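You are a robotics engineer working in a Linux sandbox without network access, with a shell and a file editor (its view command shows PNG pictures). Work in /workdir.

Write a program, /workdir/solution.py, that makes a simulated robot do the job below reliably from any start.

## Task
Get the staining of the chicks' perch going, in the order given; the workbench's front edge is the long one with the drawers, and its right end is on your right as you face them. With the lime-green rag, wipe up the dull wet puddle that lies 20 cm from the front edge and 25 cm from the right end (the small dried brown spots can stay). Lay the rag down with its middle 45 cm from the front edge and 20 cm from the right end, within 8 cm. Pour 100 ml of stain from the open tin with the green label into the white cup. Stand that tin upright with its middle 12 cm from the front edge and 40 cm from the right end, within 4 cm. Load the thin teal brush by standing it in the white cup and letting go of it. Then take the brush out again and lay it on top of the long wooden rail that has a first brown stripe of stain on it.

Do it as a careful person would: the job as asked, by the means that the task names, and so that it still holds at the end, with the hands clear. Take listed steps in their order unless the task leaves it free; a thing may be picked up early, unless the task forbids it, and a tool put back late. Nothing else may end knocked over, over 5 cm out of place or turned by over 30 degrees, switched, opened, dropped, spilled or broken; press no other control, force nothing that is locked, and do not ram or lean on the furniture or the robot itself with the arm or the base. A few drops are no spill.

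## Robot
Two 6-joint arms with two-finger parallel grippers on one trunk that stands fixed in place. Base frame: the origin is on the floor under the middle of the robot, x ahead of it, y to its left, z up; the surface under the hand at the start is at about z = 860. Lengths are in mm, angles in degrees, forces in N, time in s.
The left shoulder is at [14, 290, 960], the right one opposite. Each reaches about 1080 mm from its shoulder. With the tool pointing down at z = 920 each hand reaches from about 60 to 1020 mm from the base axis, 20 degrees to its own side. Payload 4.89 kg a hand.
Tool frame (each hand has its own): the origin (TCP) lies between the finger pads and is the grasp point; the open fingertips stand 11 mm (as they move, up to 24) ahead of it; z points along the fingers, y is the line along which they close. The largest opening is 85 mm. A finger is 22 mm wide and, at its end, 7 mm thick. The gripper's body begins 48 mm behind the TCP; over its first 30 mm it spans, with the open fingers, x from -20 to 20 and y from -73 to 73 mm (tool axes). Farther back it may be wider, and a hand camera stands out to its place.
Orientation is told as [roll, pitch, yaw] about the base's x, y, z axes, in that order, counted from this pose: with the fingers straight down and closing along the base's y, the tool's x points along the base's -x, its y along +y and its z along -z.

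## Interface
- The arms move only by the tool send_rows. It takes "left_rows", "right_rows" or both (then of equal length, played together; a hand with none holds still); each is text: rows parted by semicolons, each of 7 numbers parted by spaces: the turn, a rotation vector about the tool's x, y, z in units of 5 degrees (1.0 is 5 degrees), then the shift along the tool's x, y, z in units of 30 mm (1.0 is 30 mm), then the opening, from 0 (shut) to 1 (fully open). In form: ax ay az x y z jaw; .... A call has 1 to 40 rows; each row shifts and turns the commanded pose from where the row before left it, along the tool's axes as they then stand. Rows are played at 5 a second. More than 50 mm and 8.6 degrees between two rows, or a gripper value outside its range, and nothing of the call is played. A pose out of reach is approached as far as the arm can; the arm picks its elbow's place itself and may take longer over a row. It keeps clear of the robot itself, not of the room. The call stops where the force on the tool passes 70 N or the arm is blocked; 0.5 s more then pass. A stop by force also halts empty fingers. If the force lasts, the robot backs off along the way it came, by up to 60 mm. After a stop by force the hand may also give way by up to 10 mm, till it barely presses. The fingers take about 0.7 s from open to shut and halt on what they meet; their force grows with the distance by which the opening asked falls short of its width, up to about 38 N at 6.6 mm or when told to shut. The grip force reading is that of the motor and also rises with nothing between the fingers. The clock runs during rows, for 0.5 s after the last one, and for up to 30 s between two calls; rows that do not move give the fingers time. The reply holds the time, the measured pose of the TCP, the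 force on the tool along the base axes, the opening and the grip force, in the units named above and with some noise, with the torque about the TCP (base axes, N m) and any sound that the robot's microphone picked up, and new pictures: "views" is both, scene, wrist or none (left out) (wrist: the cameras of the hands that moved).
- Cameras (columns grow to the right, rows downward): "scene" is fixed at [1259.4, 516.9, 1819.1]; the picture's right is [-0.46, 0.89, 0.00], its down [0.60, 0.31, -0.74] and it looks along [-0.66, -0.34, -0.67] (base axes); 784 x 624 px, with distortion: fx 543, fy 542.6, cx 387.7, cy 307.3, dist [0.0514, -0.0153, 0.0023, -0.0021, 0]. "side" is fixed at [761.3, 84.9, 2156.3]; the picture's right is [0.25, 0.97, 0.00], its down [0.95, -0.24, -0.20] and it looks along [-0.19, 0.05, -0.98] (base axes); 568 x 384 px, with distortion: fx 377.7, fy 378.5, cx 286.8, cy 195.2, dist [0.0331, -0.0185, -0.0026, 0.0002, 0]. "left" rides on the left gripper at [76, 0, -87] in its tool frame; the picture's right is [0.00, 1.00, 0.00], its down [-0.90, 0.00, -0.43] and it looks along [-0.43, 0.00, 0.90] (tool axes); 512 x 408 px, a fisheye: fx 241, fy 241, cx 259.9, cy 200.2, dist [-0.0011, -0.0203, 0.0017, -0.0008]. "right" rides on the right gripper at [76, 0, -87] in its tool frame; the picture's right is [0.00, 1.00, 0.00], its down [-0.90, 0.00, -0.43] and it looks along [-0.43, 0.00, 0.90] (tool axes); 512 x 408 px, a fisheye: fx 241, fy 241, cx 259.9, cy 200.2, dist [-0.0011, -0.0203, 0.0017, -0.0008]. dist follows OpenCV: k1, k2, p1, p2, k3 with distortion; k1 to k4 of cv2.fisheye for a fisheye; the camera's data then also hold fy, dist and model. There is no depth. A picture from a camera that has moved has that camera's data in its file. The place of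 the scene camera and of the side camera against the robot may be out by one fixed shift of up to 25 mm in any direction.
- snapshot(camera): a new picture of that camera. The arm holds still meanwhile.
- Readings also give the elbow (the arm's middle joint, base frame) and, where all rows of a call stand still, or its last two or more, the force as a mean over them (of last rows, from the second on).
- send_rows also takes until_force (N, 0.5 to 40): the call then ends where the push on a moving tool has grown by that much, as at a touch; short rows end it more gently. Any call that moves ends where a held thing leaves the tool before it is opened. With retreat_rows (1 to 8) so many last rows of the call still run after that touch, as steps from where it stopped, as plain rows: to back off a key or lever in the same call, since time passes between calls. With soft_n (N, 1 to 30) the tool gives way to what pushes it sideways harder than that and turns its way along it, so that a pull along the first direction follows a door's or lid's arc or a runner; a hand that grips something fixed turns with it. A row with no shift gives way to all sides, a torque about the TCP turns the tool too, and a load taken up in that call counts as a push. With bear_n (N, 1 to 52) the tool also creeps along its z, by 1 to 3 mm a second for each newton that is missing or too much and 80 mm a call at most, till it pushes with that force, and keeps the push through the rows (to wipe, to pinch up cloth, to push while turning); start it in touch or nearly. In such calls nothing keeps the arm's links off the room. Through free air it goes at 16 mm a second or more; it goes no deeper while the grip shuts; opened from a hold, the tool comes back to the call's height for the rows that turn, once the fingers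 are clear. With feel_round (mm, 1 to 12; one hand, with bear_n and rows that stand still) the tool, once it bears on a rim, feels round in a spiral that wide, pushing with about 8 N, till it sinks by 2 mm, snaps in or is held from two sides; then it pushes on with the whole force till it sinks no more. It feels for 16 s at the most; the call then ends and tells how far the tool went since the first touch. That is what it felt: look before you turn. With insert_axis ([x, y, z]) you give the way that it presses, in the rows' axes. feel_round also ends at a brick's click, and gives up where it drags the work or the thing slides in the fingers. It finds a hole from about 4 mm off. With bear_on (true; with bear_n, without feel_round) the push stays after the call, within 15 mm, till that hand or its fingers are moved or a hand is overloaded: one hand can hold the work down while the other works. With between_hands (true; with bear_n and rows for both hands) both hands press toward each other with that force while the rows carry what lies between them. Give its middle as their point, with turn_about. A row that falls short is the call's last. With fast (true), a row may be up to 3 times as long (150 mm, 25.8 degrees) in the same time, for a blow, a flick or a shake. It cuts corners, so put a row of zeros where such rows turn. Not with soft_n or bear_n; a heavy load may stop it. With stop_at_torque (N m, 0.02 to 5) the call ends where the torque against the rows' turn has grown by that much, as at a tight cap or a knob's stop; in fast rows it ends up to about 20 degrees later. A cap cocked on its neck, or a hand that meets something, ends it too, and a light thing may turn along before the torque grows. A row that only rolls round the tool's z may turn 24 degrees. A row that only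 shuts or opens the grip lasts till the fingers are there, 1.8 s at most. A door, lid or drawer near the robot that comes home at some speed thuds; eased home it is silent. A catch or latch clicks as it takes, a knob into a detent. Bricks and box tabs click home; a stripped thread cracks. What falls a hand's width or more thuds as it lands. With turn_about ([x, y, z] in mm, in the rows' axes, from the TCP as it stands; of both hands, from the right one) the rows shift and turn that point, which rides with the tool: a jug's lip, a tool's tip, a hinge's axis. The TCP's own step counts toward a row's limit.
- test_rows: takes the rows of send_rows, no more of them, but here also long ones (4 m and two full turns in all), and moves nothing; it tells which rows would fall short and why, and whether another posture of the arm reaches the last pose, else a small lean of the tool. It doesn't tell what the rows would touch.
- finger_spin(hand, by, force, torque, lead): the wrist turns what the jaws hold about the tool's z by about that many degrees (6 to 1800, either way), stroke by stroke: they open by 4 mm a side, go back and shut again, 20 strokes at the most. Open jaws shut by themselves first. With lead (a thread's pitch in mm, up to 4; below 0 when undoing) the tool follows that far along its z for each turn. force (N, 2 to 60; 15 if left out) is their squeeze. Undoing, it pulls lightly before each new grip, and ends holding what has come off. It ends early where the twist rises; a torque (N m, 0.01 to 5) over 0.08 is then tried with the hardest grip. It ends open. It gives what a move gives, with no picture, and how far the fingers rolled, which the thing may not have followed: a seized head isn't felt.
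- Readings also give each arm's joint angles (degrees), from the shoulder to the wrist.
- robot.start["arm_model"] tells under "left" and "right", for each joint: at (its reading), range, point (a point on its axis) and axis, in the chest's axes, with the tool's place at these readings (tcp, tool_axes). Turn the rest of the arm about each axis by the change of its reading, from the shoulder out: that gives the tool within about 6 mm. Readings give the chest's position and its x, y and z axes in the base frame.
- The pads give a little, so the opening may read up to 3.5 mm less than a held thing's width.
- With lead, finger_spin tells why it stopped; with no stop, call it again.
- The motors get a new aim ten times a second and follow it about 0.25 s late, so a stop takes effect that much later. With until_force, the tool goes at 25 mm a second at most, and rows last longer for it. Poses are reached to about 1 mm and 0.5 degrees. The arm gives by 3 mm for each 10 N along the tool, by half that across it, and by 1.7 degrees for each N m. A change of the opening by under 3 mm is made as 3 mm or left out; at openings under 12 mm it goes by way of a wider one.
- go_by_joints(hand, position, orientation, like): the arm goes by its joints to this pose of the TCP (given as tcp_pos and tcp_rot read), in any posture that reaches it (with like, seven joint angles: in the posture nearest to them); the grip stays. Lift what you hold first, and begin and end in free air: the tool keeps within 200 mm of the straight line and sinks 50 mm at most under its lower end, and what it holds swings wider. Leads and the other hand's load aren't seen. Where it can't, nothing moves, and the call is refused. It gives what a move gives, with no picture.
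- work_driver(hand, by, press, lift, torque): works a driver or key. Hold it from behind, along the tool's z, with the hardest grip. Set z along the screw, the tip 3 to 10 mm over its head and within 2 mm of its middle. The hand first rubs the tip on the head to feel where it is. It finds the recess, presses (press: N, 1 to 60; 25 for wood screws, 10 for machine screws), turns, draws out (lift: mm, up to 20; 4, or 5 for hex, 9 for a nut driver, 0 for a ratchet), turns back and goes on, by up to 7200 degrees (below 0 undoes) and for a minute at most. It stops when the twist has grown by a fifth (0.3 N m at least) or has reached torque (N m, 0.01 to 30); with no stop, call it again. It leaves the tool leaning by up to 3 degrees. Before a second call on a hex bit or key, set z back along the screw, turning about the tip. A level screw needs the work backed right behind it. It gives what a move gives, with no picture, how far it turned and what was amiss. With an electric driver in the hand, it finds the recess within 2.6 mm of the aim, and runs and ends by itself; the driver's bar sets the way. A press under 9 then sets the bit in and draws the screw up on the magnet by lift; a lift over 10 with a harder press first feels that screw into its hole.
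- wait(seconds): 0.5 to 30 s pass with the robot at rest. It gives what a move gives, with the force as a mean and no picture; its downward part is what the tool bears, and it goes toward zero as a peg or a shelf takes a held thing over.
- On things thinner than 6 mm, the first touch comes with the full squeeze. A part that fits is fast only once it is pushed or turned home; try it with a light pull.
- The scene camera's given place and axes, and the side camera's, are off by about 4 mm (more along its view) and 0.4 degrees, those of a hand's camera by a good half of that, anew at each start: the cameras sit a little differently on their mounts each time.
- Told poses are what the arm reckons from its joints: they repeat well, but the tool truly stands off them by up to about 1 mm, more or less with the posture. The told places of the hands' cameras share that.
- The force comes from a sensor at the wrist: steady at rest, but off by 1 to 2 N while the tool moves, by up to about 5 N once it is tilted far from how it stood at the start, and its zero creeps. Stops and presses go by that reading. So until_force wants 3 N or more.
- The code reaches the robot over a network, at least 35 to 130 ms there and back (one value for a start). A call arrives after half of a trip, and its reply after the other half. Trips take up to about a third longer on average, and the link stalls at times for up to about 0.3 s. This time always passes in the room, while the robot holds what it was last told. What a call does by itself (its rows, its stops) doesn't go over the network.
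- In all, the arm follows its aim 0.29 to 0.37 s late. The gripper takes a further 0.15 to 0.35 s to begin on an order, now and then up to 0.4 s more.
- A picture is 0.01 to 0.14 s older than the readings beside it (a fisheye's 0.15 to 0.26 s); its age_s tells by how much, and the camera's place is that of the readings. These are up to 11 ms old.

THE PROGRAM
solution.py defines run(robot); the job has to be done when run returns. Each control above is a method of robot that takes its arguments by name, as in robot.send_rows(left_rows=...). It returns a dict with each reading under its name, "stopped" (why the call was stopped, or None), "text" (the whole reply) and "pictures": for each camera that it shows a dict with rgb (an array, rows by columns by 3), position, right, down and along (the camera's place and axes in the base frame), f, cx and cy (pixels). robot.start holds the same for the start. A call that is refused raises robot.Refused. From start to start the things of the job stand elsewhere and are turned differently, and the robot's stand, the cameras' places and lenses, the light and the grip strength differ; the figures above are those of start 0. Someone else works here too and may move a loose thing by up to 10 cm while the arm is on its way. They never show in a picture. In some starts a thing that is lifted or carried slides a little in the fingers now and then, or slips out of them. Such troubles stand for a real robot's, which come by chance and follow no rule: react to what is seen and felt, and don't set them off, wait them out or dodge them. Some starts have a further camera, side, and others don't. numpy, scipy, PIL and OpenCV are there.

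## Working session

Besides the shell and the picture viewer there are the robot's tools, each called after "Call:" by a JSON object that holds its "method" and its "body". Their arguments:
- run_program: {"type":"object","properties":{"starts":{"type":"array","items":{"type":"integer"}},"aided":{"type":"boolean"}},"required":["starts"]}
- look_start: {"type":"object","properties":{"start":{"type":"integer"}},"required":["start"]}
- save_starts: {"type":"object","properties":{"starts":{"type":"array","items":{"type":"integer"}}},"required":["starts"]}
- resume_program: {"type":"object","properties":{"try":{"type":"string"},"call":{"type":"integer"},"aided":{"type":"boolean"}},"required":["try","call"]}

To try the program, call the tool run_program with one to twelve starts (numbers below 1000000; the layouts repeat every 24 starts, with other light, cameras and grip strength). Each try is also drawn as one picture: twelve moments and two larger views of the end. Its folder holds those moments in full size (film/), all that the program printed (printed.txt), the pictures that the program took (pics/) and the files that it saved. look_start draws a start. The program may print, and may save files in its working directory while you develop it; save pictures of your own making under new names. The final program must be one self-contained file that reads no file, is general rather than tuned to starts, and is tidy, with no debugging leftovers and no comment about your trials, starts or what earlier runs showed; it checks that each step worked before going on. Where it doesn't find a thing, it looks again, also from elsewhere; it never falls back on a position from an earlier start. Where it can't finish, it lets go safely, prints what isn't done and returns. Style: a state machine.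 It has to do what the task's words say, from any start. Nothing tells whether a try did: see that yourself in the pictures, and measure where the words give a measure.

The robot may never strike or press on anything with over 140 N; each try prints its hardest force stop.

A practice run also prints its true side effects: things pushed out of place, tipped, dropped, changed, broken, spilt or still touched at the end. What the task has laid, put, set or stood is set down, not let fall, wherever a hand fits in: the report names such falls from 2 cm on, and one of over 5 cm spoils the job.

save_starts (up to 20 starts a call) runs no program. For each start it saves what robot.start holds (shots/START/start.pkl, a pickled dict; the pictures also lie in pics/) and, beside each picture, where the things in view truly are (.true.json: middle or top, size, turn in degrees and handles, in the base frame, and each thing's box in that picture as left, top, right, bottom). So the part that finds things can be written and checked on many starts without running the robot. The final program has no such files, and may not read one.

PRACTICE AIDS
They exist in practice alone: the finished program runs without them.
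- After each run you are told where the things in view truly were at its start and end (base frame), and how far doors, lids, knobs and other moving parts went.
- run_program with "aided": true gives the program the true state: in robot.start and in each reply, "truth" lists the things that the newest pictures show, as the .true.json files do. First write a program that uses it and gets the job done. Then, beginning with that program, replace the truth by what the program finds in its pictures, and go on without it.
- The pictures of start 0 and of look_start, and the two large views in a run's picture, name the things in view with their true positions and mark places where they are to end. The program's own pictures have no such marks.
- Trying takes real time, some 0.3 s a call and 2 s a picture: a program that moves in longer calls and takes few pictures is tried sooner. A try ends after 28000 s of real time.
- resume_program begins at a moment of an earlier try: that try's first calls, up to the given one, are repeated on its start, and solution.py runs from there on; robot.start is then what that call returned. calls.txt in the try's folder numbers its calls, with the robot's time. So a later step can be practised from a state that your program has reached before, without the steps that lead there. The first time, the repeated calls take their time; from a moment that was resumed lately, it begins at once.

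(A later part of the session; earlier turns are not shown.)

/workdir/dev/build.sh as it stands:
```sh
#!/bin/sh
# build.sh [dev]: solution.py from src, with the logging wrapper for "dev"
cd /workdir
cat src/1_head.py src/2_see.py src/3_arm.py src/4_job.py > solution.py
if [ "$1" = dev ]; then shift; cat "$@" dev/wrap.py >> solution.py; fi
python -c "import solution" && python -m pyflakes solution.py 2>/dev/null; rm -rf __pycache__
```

```bash
cd /workdir && cat src/2_see.py
```

```text
# ---------------------------------------------------------------- finding things

def coloured(rgb, hues, saturation, value):
    hue, sat, val = cv2.split(cv2.cvtColor(rgb, cv2.COLOR_RGB2HSV))
    return (hue > hues[0]) & (hue < hues[1]) & (sat > saturation) & (val > value)


def blobs(mask, least):
    """The mask's connected parts of at least so many pixels, the largest first."""
    count, labels, stats, _ = cv2.connectedComponentsWithStats(mask.astype(np.uint8))
    order = sorted(range(1, count), key=lambda k: -stats[k, cv2.CC_STAT_AREA])
    return [labels == k for k in order if stats[k, cv2.CC_STAT_AREA] >= least]


def peaks(profile, least):
    return np.flatnonzero((profile > least) & (profile >= maximum_filter(profile, 9)))


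def line_strength(view, middle, half, angle):
    """How well a straight border of two colours runs along the second axis, for each place on the first."""
    points, rgb = view.plan(middle, half, 2.0, angle)
    shade = np.log(cv2.medianBlur(rgb.astype(np.uint8), 11) + 15.0)
    change = gaussian_filter1d(shade, 2.0, axis=0, order=1) * 5.0
    contrast = np.abs(change.mean(-1)) + 2 * np.abs(change[..., 0] - change[..., 2])
    seen = cv2.erode(view.shows(points).astype(np.uint8), np.ones((17, 1), np.uint8))
    return points[:, points.shape[1] // 2], np.percentile(contrast * seen, 30, axis=1)


def find_bench(view):
    """The right end is the outermost long border beside the camera, the front edge the innermost one before it."""
    below = at_height(view.position, BENCH_Z)
    ends = []
    for angle in np.arange(-12.0, 12.1, 0.5):
        places, strength = line_strength(view, below + [210, -60, 0], (300, 130), angle + 90)
        ends += [(places[k], angle, strength[k]) for k in peaks(strength, 0.22)[:1]]
    if not ends:
        return None
    outermost = min(place[1] for place, _, _ in ends)
    end, angle, _ = max((e for e in ends if e[0][1] < outermost + 15), key=lambda e: e[2])
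    back, left = heading(angle), heading(angle + 90)
    places, strength = line_strength(view, end - 200 * back + 200 * left, (220, 190), angle)
    fronts = peaks(strength, 0.22)
    if not len(fronts):
        return None
    return Bench(places[fronts[-1]] - 200 * left, float(angle))


def find_rag(view, bench):
    """The middle of what is lime green on the bench."""
    points, rgb = view.plan(bench.point((385, 500), BENCH_Z + 8), (440, 560), 4.0, bench.angle)
    lime = coloured(rgb, (54, 100), 0.35, 35) & view.shows(points)
    parts = blobs(cv2.morphologyEx(lime.astype(np.uint8), cv2.MORPH_OPEN, np.ones((3, 3), np.uint8)), 120)
    return points[parts[0]].mean(0) if parts else None


def wet_points(view, middle):
    """The points round middle, one for each 4 square mm, that mirror the sky: bluer than wood is in sun or shade."""
    points, rgb = view.plan(middle, 100, 2.0)
    shade = np.log(cv2.GaussianBlur(rgb, (0, 0), 1.0) + 8.0)
    blueness, light = shade[..., 2] - shade[..., 0], shade[..., 0]
    distance = np.linalg.norm(points - middle, axis=-1)
    dry = (distance > 60) & view.shows(points)
    wood = np.polyval(np.polyfit(light[dry], blueness[dry], 1), np.clip(light, *np.percentile(light[dry], [2, 98])))
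    wet = (blueness > wood + 0.15) & (distance < 75) & view.shows(points)
    return points[cv2.morphologyEx(wet.astype(np.uint8), cv2.MORPH_OPEN, np.ones((2, 2), np.uint8)) > 0]


def ring_scores(view, middle, half, step, edges):
    """For each centre round middle: how well the picture's edges follow the circles (radius, sign)."""
    reach = max(radius for radius, _ in edges) + 2 * step
    points, rgb = view.plan(middle, half + reach, step)
    light = cv2.GaussianBlur(np.log(rgb.min(-1) + 25.0), (0, 0), max(0.7, 0.7 / step))
    slope = np.array(np.gradient(light, step)) * view.shows(points)
    slope /= np.hypot(*slope) + 0.04
    size = int(reach / step)
    offsets = np.mgrid[-size:size + 1, -size:size + 1] * step
    distance = np.hypot(*offsets) + 1e-9
    score = 0.0
    for radius, sign in edges:
        band = np.exp(-0.5 * ((distance - radius) / (0.6 * step)) ** 2)
        kernels = sign * offsets / distance * band / band.sum()
        score = score + sum(cv2.filter2D(s, -1, k) for s, k in zip(slope, kernels))
    inner = np.s_[size:-size, size:-size]
    return points[inner], score[inner]


def find_rim(view, near, half, edges, accept):
    """The centre of the best fitting rim round near that holds stain and that accept agrees to."""
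    points, score = ring_scores(view, near, half, 2.0, edges)
    tops = np.argwhere((score >= maximum_filter(score, 11)) & (score > 0.3))
    for index in sorted(map(tuple, tops), key=lambda k: -score[k])[:6]:
        fine_points, fine = ring_scores(view, points[index], 4, 0.5, edges)
        centre = fine_points.reshape(-1, 3)[fine.argmax()]
        inside, rgb = view.plan(centre, 38, 2.0)
        mouth = rgb[np.linalg.norm(inside - centre, axis=-1) < 38]
        stained = (mouth[:, 1] < 0.7 * mouth[:, 0]) | (mouth.max(-1) < 40)
        if fine.max() > 0.45 and stained.mean() > 0.12 and accept(centre):
            return centre
    return None


def rim_near(view, centre, edges, tolerance):
    """The centre of a rim that may be partly hidden, if it is where it is expected."""
    points, score = ring_scores(view, centre, 20, 1.0, edges)
    best = points.reshape(-1, 3)[score.argmax()]
    return best if score.max() > 0.2 and apart(best, centre) < tolerance else None


def tin_wall(view, centre, depths):
    """The colours of the wall under this rim on the camera's side, by bearing and depth."""
    facing = bearing(view.position - centre) + np.arange(-40, 41, 4.0)
    return view.colours(centre + TIN_WALL * heading(facing)[:, None] - depths[:, None] * UP)


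def has_green_label(view, centre):
    return coloured(tin_wall(view, centre, np.arange(25, 65, 2.0)), (105, 178), 0.2, 15).mean() > 0.25


def label_depth(view, centre):
    """How far under this rim the upright tin's green label begins."""
    depths = np.arange(-5.0, 65.0, 0.5)
    shade = np.log(tin_wall(view, centre, depths) + 8.0)
    green = gaussian_filter1d(np.mean(shade[..., 1] - shade[..., 0], axis=0), 3, order=1, mode="nearest")
    whole = np.percentile(shade[..., 1] - shade[..., 0], 60, axis=0) > 0.1
    edge = green * np.roll(whole, -12)
    return float(depths[edge.argmax()]) if edge.max() > 0.015 else None


def find_tin(view, near, half):
    """The centre of the tin's rim; the label must show unless the camera looks steeply down on it."""
    def accept(centre):
        return apart(view.position, centre) < 110 or has_green_label(view, centre)
    return find_rim(view, at_height(near, TIN_TOP), half, TIN_EDGES, accept)


def find_cup(view, near, half):
    """The centre of the cup's rim, told from other rims by the white band inside it."""
    def accept(centre):
        far = bearing(centre - view.position) + np.arange(-80, 81, 5.0)
        band = view.colours(cup_wall(centre, far, np.array([CUP_TOP - 7.0])))[:, 0]
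        white = (band.min(-1) > 0.7 * band.max(-1)) & (band.min(-1) > 45)
        return white.mean() > 0.6 and not has_green_label(view, centre)
    return find_rim(view, at_height(near, CUP_TOP), half, CUP_EDGES, accept)


def cup_bore(z):
    return CUP_BORE - CUP_TAPER * (CUP_TOP - z)


def cup_wall(centre, bearings, heights):
    """Points on the cup's inner wall, by bearing and height."""
    heights = np.broadcast_to(heights, (len(bearings), np.shape(heights)[-1]))[..., None]
    return at_height(centre, 0) + heading(bearings)[:, None] * cup_bore(heights) + heights * UP


def find_level(view, cup):
    """The height of the stain in the cup, from where it mirrors the white band of the far wall."""
    far = bearing(cup - view.position) + np.arange(-56, 57, 4.0)
    heights = np.arange(CUP_TOP - 28, CUP_TOP - 6, 0.25)
    wall = view.colours(cup_wall(cup, far, heights))[..., 2]
    band_foot = heights[gaussian_filter1d(np.log(wall + 20), 4, order=1, mode="nearest").argmax(1)][:, None]
    white = wall[:, -8:].mean(1, keepdims=True)
    levels = np.arange(BENCH_Z + 15, CUP_TOP - 12, 0.1)
    score = 0.0
    for edge, weight in ((band_foot, -1.0), (np.full_like(band_foot, CUP_TOP), 0.6)):
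        mirrored = cup_wall(cup, far, edge) + 2 * (levels - edge)[..., None] * UP
        slope = gaussian_filter1d(view.colours(mirrored)[..., 2], 8, order=1, mode="nearest") * 20 / (white + 20)
        score = score + np.mean(np.clip(weight * slope, -0.2, 0.2) * (levels < band_foot - 2), axis=0)
    return float(levels[score.argmax()]) if score.max() > 0.07 else None


def teal(rgb):
    return coloured(rgb, (166, 204), 0.4, 30)


def find_lying_brush(view, bench):
    """Where the teal handle meets the ferrule, and the way to the bristles. A handle that looks too long lies high."""
    points, rgb = view.plan(at_height(view.position, BENCH_Z + BRUSH_RADIUS), 450, 1.5)
    mask = teal(rgb) & view.shows(points) & bench.holds(points, 40)
    for part in blobs(cv2.morphologyEx(mask.astype(np.uint8), cv2.MORPH_CLOSE, np.ones((5, 5), np.uint8)), 120):
        spots = points[part]
        middle = spots.mean(0)
        way = np.linalg.svd(spots - middle, full_matrices=False)[2][0]
        along, across = (spots - middle) @ way, (spots - middle) @ np.cross(UP, way)
        scale = np.ptp(along) / BRUSH_HANDLE
        if not 0.6 < scale < 1.7 or across.std() > 6:
            continue
        ends = [(middle + way * along.max(), way), (middle + way * along.min(), -way)]
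        gold = [coloured(view.plan(end + 22 * out, (16, 2), 1.0, bearing(out))[1], (28, 62), 0.42, 30).mean()
                for end, out in ends]
        thickness = [np.mean(along > along.max() - 40), np.mean(along < along.min() + 40)]
        ferrule, way = ends[int(np.argmax(np.array(gold) + 4 * np.array(thickness)))]
        return view.position + (ferrule - view.position) / (scale if scale > 1.07 else 1.0), way
    return None


def held_brush_tip(view, depth):
    """How far the tip of the held brush stands out from the TCP, in a picture of the hand's load."""
    along = np.arange(20.0, 115.0)
    _, rgb = view.plan(np.array([-along.mean(), 0.0, -depth]), (np.ptp(along) / 2, 6), 1.0, 180.0)
    handle = teal(rgb).sum(1) >= 4
    end = np.argmax(np.cumsum(handle - 0.5))
    return along[end] + BRUSH_HEAD if end > 10 and handle[end] else None


def handle_fit(view, tips, ways):
    """For brushes with these tips and ways toward the handle: how well the picture's teal fits each."""
    depth = cv2.distanceTransform(teal(view.rgb).astype(np.uint8), cv2.DIST_L2, 5)
    along = BRUSH_HEAD + np.arange(5.0, BRUSH_HANDLE - 25, 4.0)
    pixels = view.pixels(tips[:, None] + along[:, None] * ways[:, None]).astype(np.float32)
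    return np.sqrt(cv2.remap(depth, pixels[..., 0], pixels[..., 1], cv2.INTER_LINEAR)).mean(1)


def find_standing_brush(view, cup):
    """The tip and the way to the handle of a brush that stands in the cup and leans on its rim."""
    leans, skews = (grid.ravel() for grid in np.meshgrid(np.arange(0.0, 360.0, 1.0), np.arange(-60.0, 61.0, 3.0)))
    tips = at_height(cup, BENCH_Z + 6.5) - 35 * heading(leans + skews)
    ways = at_height(cup, CUP_TOP + 7.3) + CUP_BORE * heading(leans) - tips
    ways /= np.linalg.norm(ways, axis=1, keepdims=True)
    fit = handle_fit(view, tips, ways)
    return (tips[fit.argmax()], ways[fit.argmax()]) if fit.max() > 1.2 else None


def find_rail(view, near, half, length, angles):
    """The middle and the direction of a pale band of this length and the rail's width, with a brown stripe."""
    best, step = (0.15, None), 3.0

    def beside(image, offset):
        return np.roll(image, -round(offset / step), axis=1)

    for angle in angles:
        points, rgb = view.plan(at_height(near, RAIL_TOP), half, step, angle)
        shade = np.log(rgb + 15.0)
        pale = cv2.blur(2 * shade[..., 1] - shade[..., 2], (3, 1))
        seen = view.shows(points)
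        sides = [np.clip(beside(pale, s * (RAIL_WIDTH / 2 - 9)) - beside(pale, s * (RAIL_WIDTH / 2 + 15)), -0.4, 0.4)
                 * beside(seen, s * (RAIL_WIDTH / 2 + 15)) for s in (-1, 1)]
        redness = shade[..., 0] - shade[..., 1]
        stripe = np.clip(redness - (beside(redness, -27) + beside(redness, 27)) / 2, 0, 0.2)
        score = cv2.blur(np.minimum(*sides) + 0.5 * stripe, (3, int(length / step)), borderType=cv2.BORDER_CONSTANT)
        if score.max() > best[0]:
            best = score.max(), (points.reshape(-1, 3)[score.argmax()], heading(angle))
    return best[1]
```

```bash
cd /workdir && cat src/3_arm.py && cat dev/wrap.py
```

```text
# ---------------------------------------------------------------- moving an arm

class Arm:
    """One arm with its newest readings. A pose is a pair: the TCP's position and the tool's axes."""

    def __init__(self, robot, side):
        self.robot, self.side = robot, side
        self.sign = 1 if side == "left" else -1
        self.base = at_height(robot.start["arm_model"][side]["point"][0], 0)
        self.jaw = 1.0
        self.note(robot.start)

    def note(self, reply):
        self.position = np.array(reply[f"{self.side}_tcp_pos"], float)
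        self.axes = Rotation.from_euler("xyz", reply[f"{self.side}_tcp_rot"], degrees=True).as_matrix() @ DOWN
        self.gap = reply[f"{self.side}_finger_gap"]
        return reply

    def look(self):
        return View(self.robot.snapshot(camera=self.side)["pictures"][self.side])

    def look_at_load(self):
        """A picture that is placed as if the hand pointed straight down with its TCP at the origin."""
        view, spin = self.look(), DOWN @ self.axes.T
        view.position, view.axes = spin @ (view.position - self.position), view.axes @ spin.T
        return view

    def wait(self, seconds):
        self.note(self.robot.wait(seconds=seconds))

    def still(self, count):
        return [np.r_[np.zeros(6), self.jaw]] * count

    def rows(self, poses, step, swing):
        """Rows through the poses, eased in and out, of at most step mm and swing degrees each."""
        places = np.array([self.position] + [place for place, _ in poses])
        turns = Rotation.from_matrix([self.axes] + [axes for _, axes in poses])
        lengths = np.maximum(np.linalg.norm(np.diff(places, axis=0), axis=1) / step,
                             np.degrees((turns[:-1].inv() * turns[1:]).magnitude()) / swing)
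        knots = np.r_[0.0, np.cumsum(lengths + 1e-6)]
        ramp = np.arange(1, np.ceil(knots[-1]) + 3)
        pace = np.minimum(np.minimum(ramp, ramp[::-1]), 3)
        times = np.r_[0.0, np.cumsum(pace) / pace.sum()] * knots[-1]
        places = np.column_stack([np.interp(times, knots, column) for column in places.T])
        turns = Slerp(knots, turns)(times)
        spins = (turns[:-1].inv() * turns[1:]).as_rotvec(degrees=True)
        shifts = turns[:-1].inv().apply(np.diff(places, axis=0))
        return [np.r_[spin / 5, shift / 30, self.jaw] for spin, shift in zip(spins, shifts)]

    def play(self, rows, **options):
        """Sends the rows; tells why they were stopped, if they were."""
        for first in range(0, len(rows), 40):
            text = ";".join(" ".join(f"{number:.4f}" for number in row) for row in rows[first:first + 40])
            reply = self.note(self.robot.send_rows(**{f"{self.side}_rows": text}, **options))
            if reply["stopped"]:
                return reply["stopped"]
        return None

    def go(self, *poses, step=45.0, swing=8.0):
        """Moves through the poses and comes to rest at the last."""
        stopped = self.play(self.rows(poses, step, swing) + self.still(2))
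        miss = np.linalg.norm(self.position - poses[-1][0])
        if stopped or miss > 15:
            raise Trouble(stopped or f"the {self.side} hand ended {miss:.0f} mm short of its aim")

    def rise(self, z, step=30.0):
        if self.position[2] < z - 2:
            self.go((self.within_reach(at_height(self.position, z)), self.axes), step=step)

    def twist(self, position, axes):
        """How far the wrist's last joint is turned from its middle in this pose."""
        offset = position - self.base
        lean = np.degrees(np.arcsin(min(1.0, WRIST_OFFSET / apart(position, self.base))))
        return (bearing(axes[:, 1]) - 90 - bearing(offset) - self.sign * lean + 180) % 360 - 180

    def upright(self, position, twist):
        """The pose with the fingers straight down and the wrist's last joint turned so far."""
        return position, turn(UP, twist - self.twist(position, DOWN)) @ DOWN

    def travel(self, position, axes=DOWN, height=TRAVEL_Z, step=45.0):
        """Goes up, over and down to the pose, turning the wrist the way that it can turn; a small step is made directly."""
        if apart(self.position, position) < 20 and Rotation.from_matrix(self.axes.T @ axes).magnitude() < 0.3:
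            return self.go((position, axes), step=step)
        self.rise(height)
        above = self.within_reach(at_height(position, max(height, position[2])))
        way = [(above, axes), (position, axes)]
        start, end = self.twist(self.position, self.axes), self.twist(position, axes)
        if abs(end - start) > 120:
            way.insert(0, self.upright((self.position + above) / 2, (start + end) / 2))
        return self.go(*way, step=step)

    def within_reach(self, position):
        """The position, drawn in toward the arm's base as far as the upright hand can't reach it."""
        stretch = np.sqrt(ARM_LENGTH ** 2 - (position[2] + WRIST_HEIGHT - SHOULDER_Z) ** 2) + WRIST_LENGTH
        excess = max(0.0, apart(position, self.base) - np.hypot(stretch, WRIST_OFFSET))
        return position - excess * heading(bearing(position - self.base))

    def touch(self, depth, force):
        """Lowers the hand till it or its load touches; tells whether it did."""
        rows = self.rows([(self.position - depth * UP, self.axes)], 3.0, 8.0)
        return self.play(rows, until_force=force) is not None

    def grip(self, jaw):
        self.jaw = jaw
        self.play(self.still(1))

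    def holds(self):
        return self.jaw == 0.0 and self.gap > 1.5

    def park(self):
        self.travel(at_height(self.base + [290, 0, 0], PARK_Z))




# ================================================================ development wrapper
import pickle as _pickle, sys as _sys, traceback as _tb
class _Rec:
    def __init__(s,robot):
        s._r=robot; s.start=robot.start; s.Refused=robot.Refused; s.log=[]; s.n=0; s.rd={}; s.calls=[]; s.truth={}; s.tag=None
        s._keep(robot.start)
    def _keep(s,r):
        s.rd.update({k:v for k,v in r.items() if k.startswith(('left_','right_')) or k=='t'})
        T=r.get('truth') or []
        if isinstance(T,dict): T=T.get('things',[])
        for t in T: s.truth[t['name']]=t
        return {t['name']:t for t in T}
    def __getattr__(s,name):
        f=getattr(s._r,name)
        def call(**k):
            r=f(**k); s.n+=1; T=s._keep(r)
            fr=_sys._getframe(1); names=[]
            while fr and len(names)<8:
                n=fr.f_code.co_name
                if n in('run','_run','work'): break
                names.append(n); fr=fr.f_back
            tag=s.tag or '/'.join(n for n in names[::-1] if n not in('look','play','<lambda>','call'))
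            s.calls.append(dict(n=s.n,name=name,tag=tag,opts={a:b for a,b in k.items() if not a.endswith('rows')},side=[a[:-5] for a in k if a.endswith('rows')],stopped=r.get('stopped'),text=r.get('text'),rd=dict(s.rd)))
            for c,p in (r.get('pictures') or {}).items():
                s.log.append(dict(n=s.n,tag=tag,cam=c,pic=dict(p),truth=T,rd=dict(s.rd)))
            return r
        return call
_run=run
def run(robot):
    rec=_Rec(robot)
    try: _run(rec)
    except Exception as e:
        open('tb.txt','w').write(_tb.format_exc()); print('CRASH',repr(e)[:150],_tb.extract_tb(e.__traceback__)[-1].lineno)
    finally:
        _pickle.dump(rec.log,open('log.pkl','wb')); _pickle.dump(rec.calls,open('calls.pkl','wb'))
```

```bash
cd /workdir && cat src/4_job.py
```

```text
# ---------------------------------------------------------------- poses for the work

TIN_WAY = heading(60.0)  # from the tin's middle to where its wall is pinched; it pours the other way
TIN_AXES = tool_axes(-UP, np.cross(TIN_WAY, UP))
TIN_BITE = 8.0  # from the rim down to the TCP
TIN_CARRY = CUP_TOP + 28 + TIN_HEIGHT  # the rim's height on the way
CARRY_TILT, LIP_BACK = 20.0, 16.0
BRUSH_HOLD = 140.0  # from the brush's tip to where it is gripped


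def tin_pose(place, rim_z, bite=TIN_BITE):
    """The pose that holds the tin upright at this place with its rim at this height."""
    return at_height(place, rim_z - bite) + TIN_WALL * TIN_WAY, TIN_AXES


def pour_pose(cup, tilt, bite):
    """The pose that holds the tilted tin's lip over the cup and its wall clear of the cup and the rail."""
    angle = np.radians(tilt)
    over_rim = (CUP_RIM - LIP_BACK) / np.tan(angle) + 13 / np.sin(angle)
    lip = at_height(cup, max(CUP_TOP + over_rim, RAIL_TOP + 12 + TIN_HEIGHT * np.cos(angle))) + LIP_BACK * TIN_WAY
    axes = turn(np.cross(TIN_WAY, UP), tilt) @ TIN_AXES
    return lip - axes @ [0.0, 2 * TIN_WALL, -bite], axes


def tin_capacity(tilt):
    """How many ml the tin can hold at this tilt."""
    across = np.linspace(-TIN_BORE, TIN_BORE, 201)
    depth = np.maximum(0.0, TIN_DEPTH - (across + TIN_BORE) * np.tan(np.radians(tilt)))
    return np.sum(2 * np.sqrt(TIN_BORE ** 2 - across ** 2) * depth) * (across[1] - across[0]) / 1000


def next_tilt(tilt, dose):
    """The tilt at which the tin holds so many ml less than at this one."""
    keep = tin_capacity(tilt) - dose
    if keep < tin_capacity(85.0):
        raise Trouble("the tin is empty")
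    return brentq(lambda angle: tin_capacity(angle) - keep, tilt, 85.0)


def watch_pose(cup):
    """The left hand's pose beside the cup from which its camera sees the stain's level."""
    out = heading(143.0)
    axes = tool_axes(turn(np.cross(UP, out), 20) @ -UP, np.cross(UP, out))
    return camera_pose(at_height(cup, BENCH_Z + 189) + 132 * out, axes)


def brush_pose(tip, way, slope, tip_in_tool):
    """The pose that holds the brush with its tip here, pointing this level way and so many degrees down."""
    axes = turn(np.cross(UP, way), slope) @ tool_axes(-UP, way)
    return tip - axes @ tip_in_tool, axes


def backed_off(pose, distance):
    position, axes = pose
    return position - distance * axes[:, 2], axes


# ---------------------------------------------------------------- the job

WIPE, LAY_RAG, POUR, STAND_TIN, LOAD, LAY_BRUSH = STEPS = (
    "wipe up the puddle", "lay the rag down", "pour the stain", "stand the tin", "load the brush",
    "lay the brush on the rail")
TRIES = 5


class Job:
    """A state machine: each state is a method that does one thing, checks it and returns the next state."""

    def __init__(self, robot):
        self.robot = robot
        self.left, self.right = Arm(robot, "left"), Arm(robot, "right")
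        self.done = set()
        self.bench = self.puddle = self.tin = self.cup = self.rail = None
        self.first_level = self.first_label = None
        self.bite = TIN_BITE
        self.tip_in_tool = np.array([BRUSH_HOLD, 0.0, 0.0])
        self.watching = self.brush_at_cup = False
        self.rest = {}

    def work(self):
        state, failures = "survey", Counter()
        while state != "end":
            try:
                state = getattr(self, state)()
            except (Trouble, self.robot.Refused) as trouble:
                print(f"{state}: {trouble}")
                failures[state] += 1
                self.attempt(self.back_off)
                state = self.resume() if failures[state] < TRIES else "end"
        for arm in (self.right, self.left):
            self.attempt(self.put_down, arm)
        for arm in (self.right, self.left):
            self.attempt(arm.park)
        missing = [step for step in STEPS if step not in self.done]
        print("Not done: " + ", ".join(missing) if missing else "The job is done.")

    def resume(self):
        """The state that goes on from what is done and what the hands hold."""
        if self.puddle is None:
            return "survey"
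        if LAY_RAG not in self.done:
            if not self.right.holds():
                return "take_rag"
            return "lay_rag" if WIPE in self.done else "wipe"
        if POUR not in self.done and not self.watching:
            return "watch_cup"
        if STAND_TIN not in self.done:
            if not self.right.holds():
                return "take_tin"
            return "stand_tin" if POUR in self.done else "pour"
        if self.rail is None:
            return "seek_rail"
        if LAY_BRUSH not in self.done:
            if not self.left.holds():
                return "retake_brush" if self.brush_at_cup else "take_brush"
            return "lay_brush" if LOAD in self.done else "stand_brush"
        return "review"

    # ---- helpers of the states

    def attempt(self, action, *arguments):
        try:
            action(*arguments)
        except (Trouble, self.robot.Refused) as trouble:
            print(f"{action.__name__}: {trouble}")

    def back_off(self):
        self.right.rise(TRAVEL_Z, step=15)
        if not self.watching:
            self.left.rise(TRAVEL_Z + 40, step=15)

    def put_down(self, arm):
        """Sets what the hand holds on its resting place and lets go."""
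        if arm.holds():
            position, axes = self.rest[arm]
            arm.travel(position + 25 * UP, axes, height=TIN_CARRY + 15, step=15)
            arm.touch(28, 4)
            arm.grip(0.4)

    def search(self, arm, name, find):
        """Looks over the arm's side of the bench from one place after another till the thing is found."""
        for back, left, height in ((150, 0, 350), (300, -130, 400), (60, 130, 400), (380, 60, 330), (100, -150, 280)):
            place = self.bench.point((back, left + (800 if arm is self.left else 280)), BENCH_Z + height)
            arm.travel(arm.within_reach(place))
            found = find(arm.look())
            if found is not None:
                return found
        raise Trouble(f"the {name} is not to be seen")

    @staticmethod
    def close_in(arm, name, place, pose_for, find, tolerance):
        """Goes to the pose for the thing's place and follows the thing till it is seen where it was expected."""
        for _ in range(5):
            arm.travel(*pose_for(place))
            seen = find(arm.look(), place)
            if seen is None:
                raise Trouble(f"the {name} is not where it was")
            if np.linalg.norm(np.subtract(seen, place)[..., :2]) < tolerance:
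                return seen
            place = seen
        raise Trouble(f"the {name} does not stay in one place")

    @staticmethod
    def check_hold(arm, name):
        if not arm.holds():
            raise Trouble(f"the {name} is not between the fingers")

    # ---- the puddle and the rag

    def survey(self):
        """Finds the bench's front right corner, on which two looks from different places must agree."""
        self.left.park()
        seen = []
        for place in ((376, -420, 1213), (330, -490, 1280), (420, -340, 1280), (300, -400, 1150), (460, -520, 1300)):
            self.right.travel(np.array(place, float))
            bench = find_bench(self.right.look())
            if bench is None:
                continue
            for other in seen:
                if apart(bench.corner, other.corner) < 20:
                    self.bench = Bench((bench.corner + other.corner) / 2, (bench.angle + other.angle) / 2)
                    self.puddle = self.bench.point(PUDDLE_PLACE)
                    self.sees_wet()
                    return "take_rag"
            seen.append(bench)
        raise Trouble("the bench's corner is not to be seen")

    def sees_wet(self):
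        """Whether more than a few drops lie at the puddle's place; if so, the wiping is aimed at them."""
        middle = self.bench.point(PUDDLE_PLACE)
        self.right.travel(*camera_pose(middle + [70, 0, 280], turn([0, 1, 0], 15) @ DOWN))
        wet = wet_points(self.right.look(), middle)
        if len(wet) > 30:
            self.puddle = wet.mean(0)
        return len(wet) > 30

    def over_rag(self, rag):
        return self.right.within_reach(at_height(rag, TRAVEL_Z + 15) - [74, 0, 0]), DOWN

    def take_rag(self):
        arm = self.right
        arm.jaw = 1.0
        rag = self.search(arm, "rag", lambda view: find_rag(view, self.bench))
        rag = self.close_in(arm, "rag", rag, self.over_rag, lambda view, _: find_rag(view, self.bench), 30)
        arm.jaw = 0.7
        arm.go((arm.within_reach(at_height(rag, BENCH_Z + 70)), DOWN))
        arm.touch(60, 5)
        seen = find_rag(arm.look(), self.bench)
        if seen is None or apart(seen, rag) > 60:
            raise Trouble("the rag has moved")
        open_rows, arm.jaw = arm.still(3), 0.0
        arm.play(open_rows + arm.still(7), bear_n=8)
        self.rest[arm] = arm.position + 10 * UP, DOWN
        arm.rise(BENCH_Z + 60, step=15)
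        self.check_hold(arm, "rag")
        return self.resume()

    def lower_rag(self, place):
        arm = self.right
        arm.travel(at_height(place, BENCH_Z + 60), height=BENCH_Z + 230, step=30)
        arm.touch(45, 5)
        self.check_hold(arm, "rag")

    def wipe(self):
        arm = self.right
        self.lower_rag(self.puddle)
        lanes = ((-48, 10), (48, 10), (40, 30), (-40, 30), (-48, -10), (48, -10), (40, -30), (-40, -30), (-55, 0), (0, 0))
        way = [(at_height(self.puddle + [x, y, 0], arm.position[2]), DOWN) for x, y in lanes]
        stopped = arm.play(arm.rows(way, 18, 8), bear_n=6)
        if stopped:
            raise Trouble(stopped)
        self.check_hold(arm, "rag")
        self.done.add(WIPE)
        return "lay_rag"

    def lay_rag(self):
        self.lower_rag(self.bench.point(RAG_PLACE))
        self.right.grip(0.7)
        self.right.rise(TRAVEL_Z + 30)
        return "check_rag"

    def check_rag(self):
        self.right.jaw = 1.0
        if self.sees_wet():
            self.done.discard(WIPE)
            raise Trouble("some of the puddle is left")
        goal = self.bench.point(RAG_PLACE)
        self.right.travel(*self.over_rag(goal))
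        rag = find_rag(self.right.look(), self.bench)
        if rag is None or apart(rag, goal) > 55:
            raise Trouble("the rag does not lie at its place")
        self.done.add(LAY_RAG)
        return self.resume()

    # ---- the tin and the cup

    def seek_cup(self):
        middle = self.bench.point((250, 600))
        return self.search(self.left, "cup", lambda view: find_cup(view, middle, 300))

    def watch_cup(self):
        """Sets the left hand's camera beside the cup and reads the level before the pour."""
        if self.right.holds():
            self.right.go(tin_pose(self.tin, TIN_CARRY, self.bite), step=15, swing=2.5)
        self.left.jaw = 0.0
        self.cup = self.close_in(self.left, "cup", self.seek_cup(), watch_pose,
                                 lambda view, cup: find_cup(view, cup, 110), 15)
        if self.first_level is None:
            self.first_level = self.read_level()
        self.watching = True
        return self.resume()

    def read_level(self):
        for _ in range(3):
            view = self.left.look()
            if rim_near(view, self.cup, CUP_EDGES, 6) is None:
                break
            level = find_level(view, self.cup)
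            if level is not None:
                return level
            self.left.wait(1.0)
        self.watching = False
        raise Trouble("the cup has moved, or its level is not to be seen")

    def poured(self):
        level = self.read_level()
        return np.pi * cup_bore((level + self.first_level) / 2) ** 2 * (level - self.first_level) / 1000

    def seek_tin(self):
        middle = self.bench.point((280, 450))
        return self.search(self.right, "tin", lambda view: find_tin(view, middle, 300))

    def take_tin(self):
        """Pinches the tin's wall, as the tin is too wide for the fingers."""
        arm = self.right
        arm.jaw = 0.4
        self.tin = self.close_in(arm, "tin", self.seek_tin(), lambda place: tin_pose(place, TIN_TOP + 80),
                                 lambda view, place: find_tin(view, place, 110), 12)
        arm.go(tin_pose(self.tin, TIN_TOP + 40), step=20)
        if rim_near(arm.look(), self.tin, TIN_EDGES, 10) is None:
            raise Trouble("the tin has moved")
        if arm.touch(40, 6):
            raise Trouble("the fingers met the tin's rim")
        arm.grip(0.0)
        self.rest[arm], self.bite, self.first_label = (arm.position, TIN_AXES), TIN_BITE, self.tin_label()
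        if not arm.holds() or self.first_label is None:
            arm.grip(0.4)
            raise Trouble("the fingers missed the tin's wall")
        arm.rise(arm.position[2] + 15, step=6)
        self.check_tin_hold()
        return self.resume()

    def tin_label(self):
        return label_depth(self.right.look_at_load(), np.array([0.0, TIN_WALL, TIN_BITE]))

    def check_tin_hold(self):
        """Notes how far the tin has slid down in the fingers."""
        self.check_hold(self.right, "tin")
        label = self.tin_label()
        if label is not None:
            slid = label - self.first_label
            self.bite = TIN_BITE - (min(slid, 28.0) if slid > 4 else 0.0)

    def tilt_tin(self, start, end, swing):
        tilts = np.linspace(start, end, 2 + int(abs(end - start) / 3))
        self.right.go(*(pour_pose(self.cup, tilt, self.bite) for tilt in tilts), step=15, swing=swing)

    def pour(self):
        """Tilts the tin step by step, each time by most of what the cup still lacks."""
        arm = self.right
        arm.go(tin_pose(self.tin, TIN_CARRY, self.bite), step=15, swing=2.5)
        self.check_tin_hold()
        if self.bite < -8:
            self.put_down(arm)
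            raise Trouble("the tin has slid too far in the fingers")
        arm.go(pour_pose(self.cup, CARRY_TILT, self.bite), step=15, swing=2.5)
        tilt, poured, gained = CARRY_TILT, self.poured(), 0.0
        try:
            while poured < POUR_ML - 2.5:
                self.check_tin_hold()
                still_running = 0.2 * max(gained, 0.0)
                before, tilt = tilt, next_tilt(tilt, np.clip(0.85 * (POUR_ML - poured - still_running), 2.0, 40.0))
                self.tilt_tin(before, tilt, 1.5)
                arm.wait(3.5 if poured > 3 else 2.0)
                gained = self.poured() - poured
                poured += gained
            self.done.add(POUR)
        finally:
            self.tilt_tin(tilt, CARRY_TILT, 3.0)
        print(f"Poured {self.poured():.0f} ml.")
        return "stand_tin"

    def stand_tin(self):
        arm, goal = self.right, self.bench.point(TIN_PLACE)
        self.check_tin_hold()
        arm.rise(TIN_CARRY - self.bite, step=15)
        arm.go(tin_pose(goal, TIN_CARRY, self.bite), step=15, swing=2.5)
        self.check_tin_hold()
        arm.go(tin_pose(goal, TIN_TOP + 20, self.bite), step=15)
        if not arm.touch(40, 4):
            raise Trouble("the tin did not meet the bench")
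        arm.grip(0.4)
        arm.go(tin_pose(goal, TIN_TOP + 80), step=20)
        return "check_tin"

    def check_tin(self):
        goal = self.bench.point(TIN_PLACE)
        tin = find_tin(self.right.look(), goal, 60)
        if tin is None or apart(tin, goal) > 22:
            raise Trouble("the tin does not stand at its place")
        self.done.add(STAND_TIN)
        self.watching = False
        self.right.park()
        return self.resume()

    # ---- the brush

    def seek_rail(self):
        near, angles = self.bench.point((330, 900)), np.arange(0.0, 180.0, 2.0)
        self.rail = self.search(self.left, "rail", lambda view: find_rail(view, near, (480, 300), 720, angles))
        return self.resume()

    def over_brush(self, brush, height=125.0):
        """The pose over the brush's handle, the camera on the side of the bristles as far as the wrist turns."""
        ferrule, way = brush
        position = ferrule - (BRUSH_HOLD - BRUSH_HEAD) * way + height * UP
        return self.left.upright(position, np.clip(self.left.twist(position, tool_axes(-UP, way)), -172, 172))

    def take_brush(self):
        arm = self.left
        arm.jaw = 0.3
        brush = self.search(arm, "brush", lambda view: find_lying_brush(view, self.bench))
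        brush = self.close_in(arm, "brush", brush, self.over_brush, lambda view, _: find_lying_brush(view, self.bench), 15)
        arm.go(self.over_brush(brush, 65))
        seen = find_lying_brush(arm.look(), self.bench)
        if seen is None or apart(seen[0], brush[0]) > 10:
            raise Trouble("the brush has moved")
        if arm.touch(60, 4):
            arm.go((arm.position + 1.2 * UP, arm.axes))
        arm.grip(0.0)
        self.rest[arm], self.tip_in_tool[2] = (arm.position, arm.axes), FINGERTIP - BRUSH_RADIUS
        arm.rise(arm.position[2] + 25, step=10)
        self.check_brush_hold()
        return self.resume()

    def check_brush_hold(self):
        """Notes how far the brush's tip stands out from the fingers."""
        self.check_hold(self.left, "brush")
        tip = held_brush_tip(self.left.look_at_load(), self.tip_in_tool[2])
        if tip is None or tip < BRUSH_HOLD - 18:
            self.put_down(self.left)
            raise Trouble("the brush sits badly in the fingers")
        self.tip_in_tool[0] = tip

    def dip_pose(self, cup, ahead, z, slope):
        """The pose that holds the brush's tip so far from the cup's middle toward the arm's base."""
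        way = heading(bearing(self.left.base - cup))
        return brush_pose(at_height(cup, z) + ahead * way, way, slope, self.tip_in_tool)

    def stand_brush(self):
        """Leads the tip to the foot of the near wall and the handle to just over the far rim, and lets go."""
        arm = self.left
        if self.cup is None:
            self.cup = self.seek_cup()
        self.brush_at_cup = True
        near, self.cup = self.cup, None
        self.cup = self.close_in(arm, "cup", near, lambda place: self.dip_pose(place, 60, CUP_TOP + 50, 20),
                                 lambda view, place: find_cup(view, place, 110), 12)
        self.check_brush_hold()
        arm.go(self.dip_pose(self.cup, 5, CUP_TOP + 13, 47), step=20, swing=5)
        arm.go(self.dip_pose(self.cup, 32, BENCH_Z + 9, 45), step=10)
        if rim_near(arm.look(), self.cup, CUP_EDGES, 14) is None:
            raise Trouble("the cup has moved")
        arm.grip(0.4)
        arm.go(backed_off((arm.position, arm.axes), 60), step=15)
        return "retake_brush"

    def standing_brush(self, view):
        cup = find_cup(view, self.cup, 30)
        self.cup = self.cup if cup is None else cup
        return find_standing_brush(view, self.cup)

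    def retake_brush(self):
        arm = self.left
        arm.jaw, self.brush_at_cup, self.tip_in_tool = 0.4, False, np.array([BRUSH_HOLD, 0.0, 12.0])
        if self.cup is None:
            self.cup = self.seek_cup()
        arm.travel(*backed_off(self.dip_pose(self.cup, 32, BENCH_Z + 9, 45), 67), height=TRAVEL_Z + 30)
        arm.wait(2.5)
        brush = self.standing_brush(arm.look())
        if brush is None:
            raise Trouble("the brush does not stand in the cup")
        self.done.add(LOAD)
        self.brush_at_cup = True

        def grip_pose(standing):
            tip, upward = standing
            return brush_pose(tip, heading(bearing(-upward)), np.degrees(np.arcsin(upward[2])), self.tip_in_tool)

        brush = self.close_in(arm, "brush", brush, lambda standing: backed_off(grip_pose(standing), 55),
                              lambda view, _: self.standing_brush(view), 12)
        arm.go(grip_pose(brush), step=10)
        arm.grip(0.0)
        self.rest[arm] = arm.position, arm.axes
        self.check_hold(arm, "brush")
        way = heading(bearing(-brush[1]))
        arm.go(brush_pose(at_height(self.cup, CUP_TOP + 13) + 5 * way, way, 47, self.tip_in_tool), step=10)
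        arm.wait(2.0)
        arm.go(brush_pose(at_height(self.cup, CUP_TOP + 100) + 5 * way, way, 0, self.tip_in_tool), step=20, swing=5)
        self.check_hold(arm, "brush")
        self.brush_at_cup = False
        return "lay_brush"

    def over_rail(self, rail, height=60.0):
        """The pose that holds the brush along the rail's middle, whichever way the wrist turns less."""
        middle, way = rail
        poses = [(middle - 42 * end + height * UP, tool_axes(-UP, end)) for end in (way, -way)]
        return min(poses, key=lambda pose: abs(self.left.twist(*pose)))

    @staticmethod
    def rail_below(view, rail):
        """The rail, shifted sideways to where this close picture shows it."""
        middle, way = rail
        seen = find_rail(view, view.position, (60, 170), 100, bearing(way) + np.arange(-12.0, 12.1, 2.0))
        side = np.cross(UP, way)
        return seen and (middle + side * ((seen[0] - middle) @ side), way)

    def lay_brush(self):
        arm = self.left
        near, self.rail = self.rail, None
        self.rail = self.close_in(arm, "rail", near, self.over_rail, self.rail_below, 16)
        self.rest[arm] = self.over_rail(self.rail, FINGERTIP)
        arm.go(self.over_rail(self.rail, FINGERTIP + 14), step=10)
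        if not arm.touch(24, 3):
            raise Trouble("the brush did not meet the rail")
        self.check_hold(arm, "brush")
        arm.grip(0.3)
        arm.go(self.over_rail(self.rail, 130), step=20)
        return "check_brush"

    def check_brush(self):
        brush = find_lying_brush(self.left.look(), self.bench)
        if brush is None:
            raise Trouble("the brush is not to be seen on the rail")
        (ferrule, way), (middle, along) = brush, self.rail
        aside = [abs(np.cross(ferrule + reach * way - middle, along)[2]) for reach in (BRUSH_HEAD, -BRUSH_HANDLE)]
        if max(aside) > RAIL_WIDTH / 2 or ferrule[2] < BENCH_Z + 20:
            raise Trouble("the brush does not lie on the rail")
        self.done.add(LAY_BRUSH)
        self.left.park()
        return "review"

    def review(self):
        """Makes sure that the rag and the tin are still at their places."""
        self.right.jaw = 1.0
        rag = self.search(self.right, "rag", lambda view: find_rag(view, self.bench))
        if apart(rag, self.bench.point(RAG_PLACE)) > 75:
            self.done.discard(LAY_RAG)
            raise Trouble("the rag is no longer at its place")
        if apart(self.seek_tin(), self.bench.point(TIN_PLACE)) > 35:
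            self.done.discard(STAND_TIN)
            raise Trouble("the tin is no longer at its place")
        return "end"


def run(robot):
    Job(robot).work()
```

```bash
cd /workdir && dev/build.sh dev && timeout 550 python dev/fake.py 2>&1 | tail -30; cat dev/calls.py; cat dev/show.py; cat dev/held.py
```

```text
0 t 228 calls 76 pics 52 ['Poured 98 ml.', 'The job is done.'] {} {}
1 t 230 calls 76 pics 52 ['Poured 98 ml.', 'The job is done.'] {} {}
2 t 227 calls 75 pics 52 ['Poured 98 ml.', 'The job is done.'] {} {}
3 t 230 calls 76 pics 52 ['Poured 98 ml.', 'The job is done.'] {} {}
4 t 227 calls 75 pics 52 ['Poured 98 ml.', 'The job is done.'] {} {}
5 t 229 calls 75 pics 52 ['Poured 98 ml.', 'The job is done.'] {} {}
6 t 228 calls 75 pics 52 ['Poured 98 ml.', 'The job is done.'] {} {}
7 t 229 calls 75 pics 52 ['Poured 98 ml.', 'The job is done.'] {} {}
8 t 229 calls 75 pics 52 ['Poured 98 ml.', 'The job is done.'] {} {}
9 t 227 calls 75 pics 52 ['Poured 98 ml.', 'The job is done.'] {} {}
10 t 228 calls 75 pics 52 ['Poured 98 ml.', 'The job is done.'] {} {}
11 t 229 calls 75 pics 52 ['Poured 98 ml.', 'The job is done.'] {} {}
12 t 228 calls 75 pics 52 ['Poured 98 ml.', 'The job is done.'] {} {}
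13 t 228 calls 75 pics 52 ['Poured 98 ml.', 'The job is done.'] {} {}
14 t 227 calls 75 pics 52 ['Poured 98 ml.', 'The job is done.'] {} {}
15 t 227 calls 75 pics 52 ['Poured 98 ml.', 'The job is done.'] {} {}
16 t 228 calls 75 pics 52 ['Poured 98 ml.', 'The job is done.'] {} {}
17 t 229 calls 75 pics 52 ['Poured 98 ml.', 'The job is done.'] {} {}
18 t 229 calls 75 pics 52 ['Poured 98 ml.', 'The job is done.'] {} {}
19 t 228 calls 75 pics 52 ['Poured 98 ml.', 'The job is done.'] {} {}
20 t 229 calls 76 pics 52 ['Poured 98 ml.', 'The job is done.'] {} {}
21 t 230 calls 76 pics 52 ['Poured 98 ml.', 'The job is done.'] {} {}
22 t 229 calls 76 pics 52 ['Poured 98 ml.', 'The job is done.'] {} {}
23 t 229 calls 76 pics 52 ['Poured 98 ml.', 'The job is done.'] {} {}
import pickle,sys,numpy as np
r=sys.argv[1]; C=pickle.load(open(f'runs/{r}/calls.pkl','rb')); L={l['n']:(i,l) for i,l in enumerate(pickle.load(open(f'runs/{r}/log.pkl','rb')))}
a,b=int(sys.argv[2]),int(sys.argv[3]); name=sys.argv[4] if len(sys.argv)>4 else None; h='left'
for c in C:
    if c['side']: h=c['side'][0]
    if not a<=c['n']<=b: continue
    d=c['rd']
    if c['n'] in L:
        i,l=L[c['n']]; t=[v for k,v in l['truth'].items() if name and name in k]
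        print(c['n'],'  pic',i,l['cam'],l['tag'],*[(x['centre'],x.get('yaw'),x.get('tilt')) for x in t])
    else: print(c['n'],d['t'],c['tag'],h[0],np.round(d[h+'_tcp_pos']).astype(int).tolist(),np.round(d[h+'_tcp_rot']).astype(int).tolist(),'gap',d[h+'_finger_gap'],d[h+'_grip_force'],'Fz',d[h+'_ft_force'][2],(c['stopped'] or '')[:70])
import pickle,sys,cv2,numpy as np
def sheet(items,out='v/m1.png',cols=4,size=(448,357)):
    ims=[]
    for im,tag in items:
        im=cv2.resize(im,size,interpolation=cv2.INTER_AREA)[...,::-1].copy(); cv2.putText(im,tag,(4,14),0,.5,(0,255,255)); ims.append(im)
    while len(ims)%cols: ims.append(ims[0]*0)
    cv2.imwrite(out,np.vstack([np.hstack(ims[i:i+cols]) for i in range(0,len(ims),cols)]))
def plot(x,ys,tag='',size=(440,200),ylim=None):
    im=np.full((size[1],size[0],3),255,np.uint8); lo,hi=ylim or (min(np.min(y) for y in ys),max(np.max(y) for y in ys))
    X=(np.asarray(x)-x[0])/(x[-1]-x[0])*(size[0]-1); cols=[(255,0,0),(0,160,0),(0,0,255),(0,0,0),(200,0,200)]
    y0=int((hi-0)/(hi-lo+1e-9)*(size[1]-1)); cv2.line(im,(0,y0),(size[0],y0),(200,200,200))
    for y,c in zip(ys,cols): cv2.polylines(im,[np.c_[X,(hi-np.asarray(y))/(hi-lo+1e-9)*(size[1]-1)].astype(np.int32)],False,c)
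    cv2.putText(im,f'{tag} x {x[0]:.0f}..{x[-1]:.0f} y {lo:.2f}..{hi:.2f}',(4,size[1]-4),0,.4,(0,0,0)); cv2.rectangle(im,(0,0),(size[0]-1,size[1]-1),(0,0,0)); return im
if __name__=='__main__':
    items=[]
    for a in sys.argv[1:]:
        r,_,sel=a.partition(':'); L=pickle.load(open(f'runs/{r}/log.pkl','rb'))
        if not sel: print(r,[(i,l['tag'],l['cam']) for i,l in enumerate(L)]); continue
        for i in map(int,sel.split(',')): items.append((L[i]['pic']['rgb'],f"{r[4:]} {i} {L[i]['tag']}"))
    if items: sheet(items)
import pickle,sys,glob,numpy as np
sys.path.insert(0,'dev'); from lib import *
for r in sorted(sum((glob.glob(f'runs/{a}*') for a in sys.argv[1:]),[])):
    L=pickle.load(open(r+'/log.pkl','rb')); out=[]
    for name,h,sts in(('open stain tin','right',('take_tin','pour','stand_tin')),('teal brush','left',('take_brush','stand_brush','retake','lay_brush'))):
        last=None
        for i,l in enumerate(L):
            d=l['rd']; t=l['truth'].get(name)
            if not t or not l['tag'].startswith(sts) or not(1<d[h+'_finger_gap']<15): continue
            R=R_of(d[h+'_tcp_rot']); o=R.T@(np.array(t['centre'])-d[h+'_tcp_pos']); tl=t['tilt']-np.degrees(np.arccos(-R[2,2])); o=np.r_[o,tl]
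            if last is None or np.abs(o-last).max()>2.5: out.append(f"{name[-3:]}{i} {l['tag'][:7]} {np.round(o).astype(int).tolist()}"); last=o
    print(r[5:],'; '.join(out))
```

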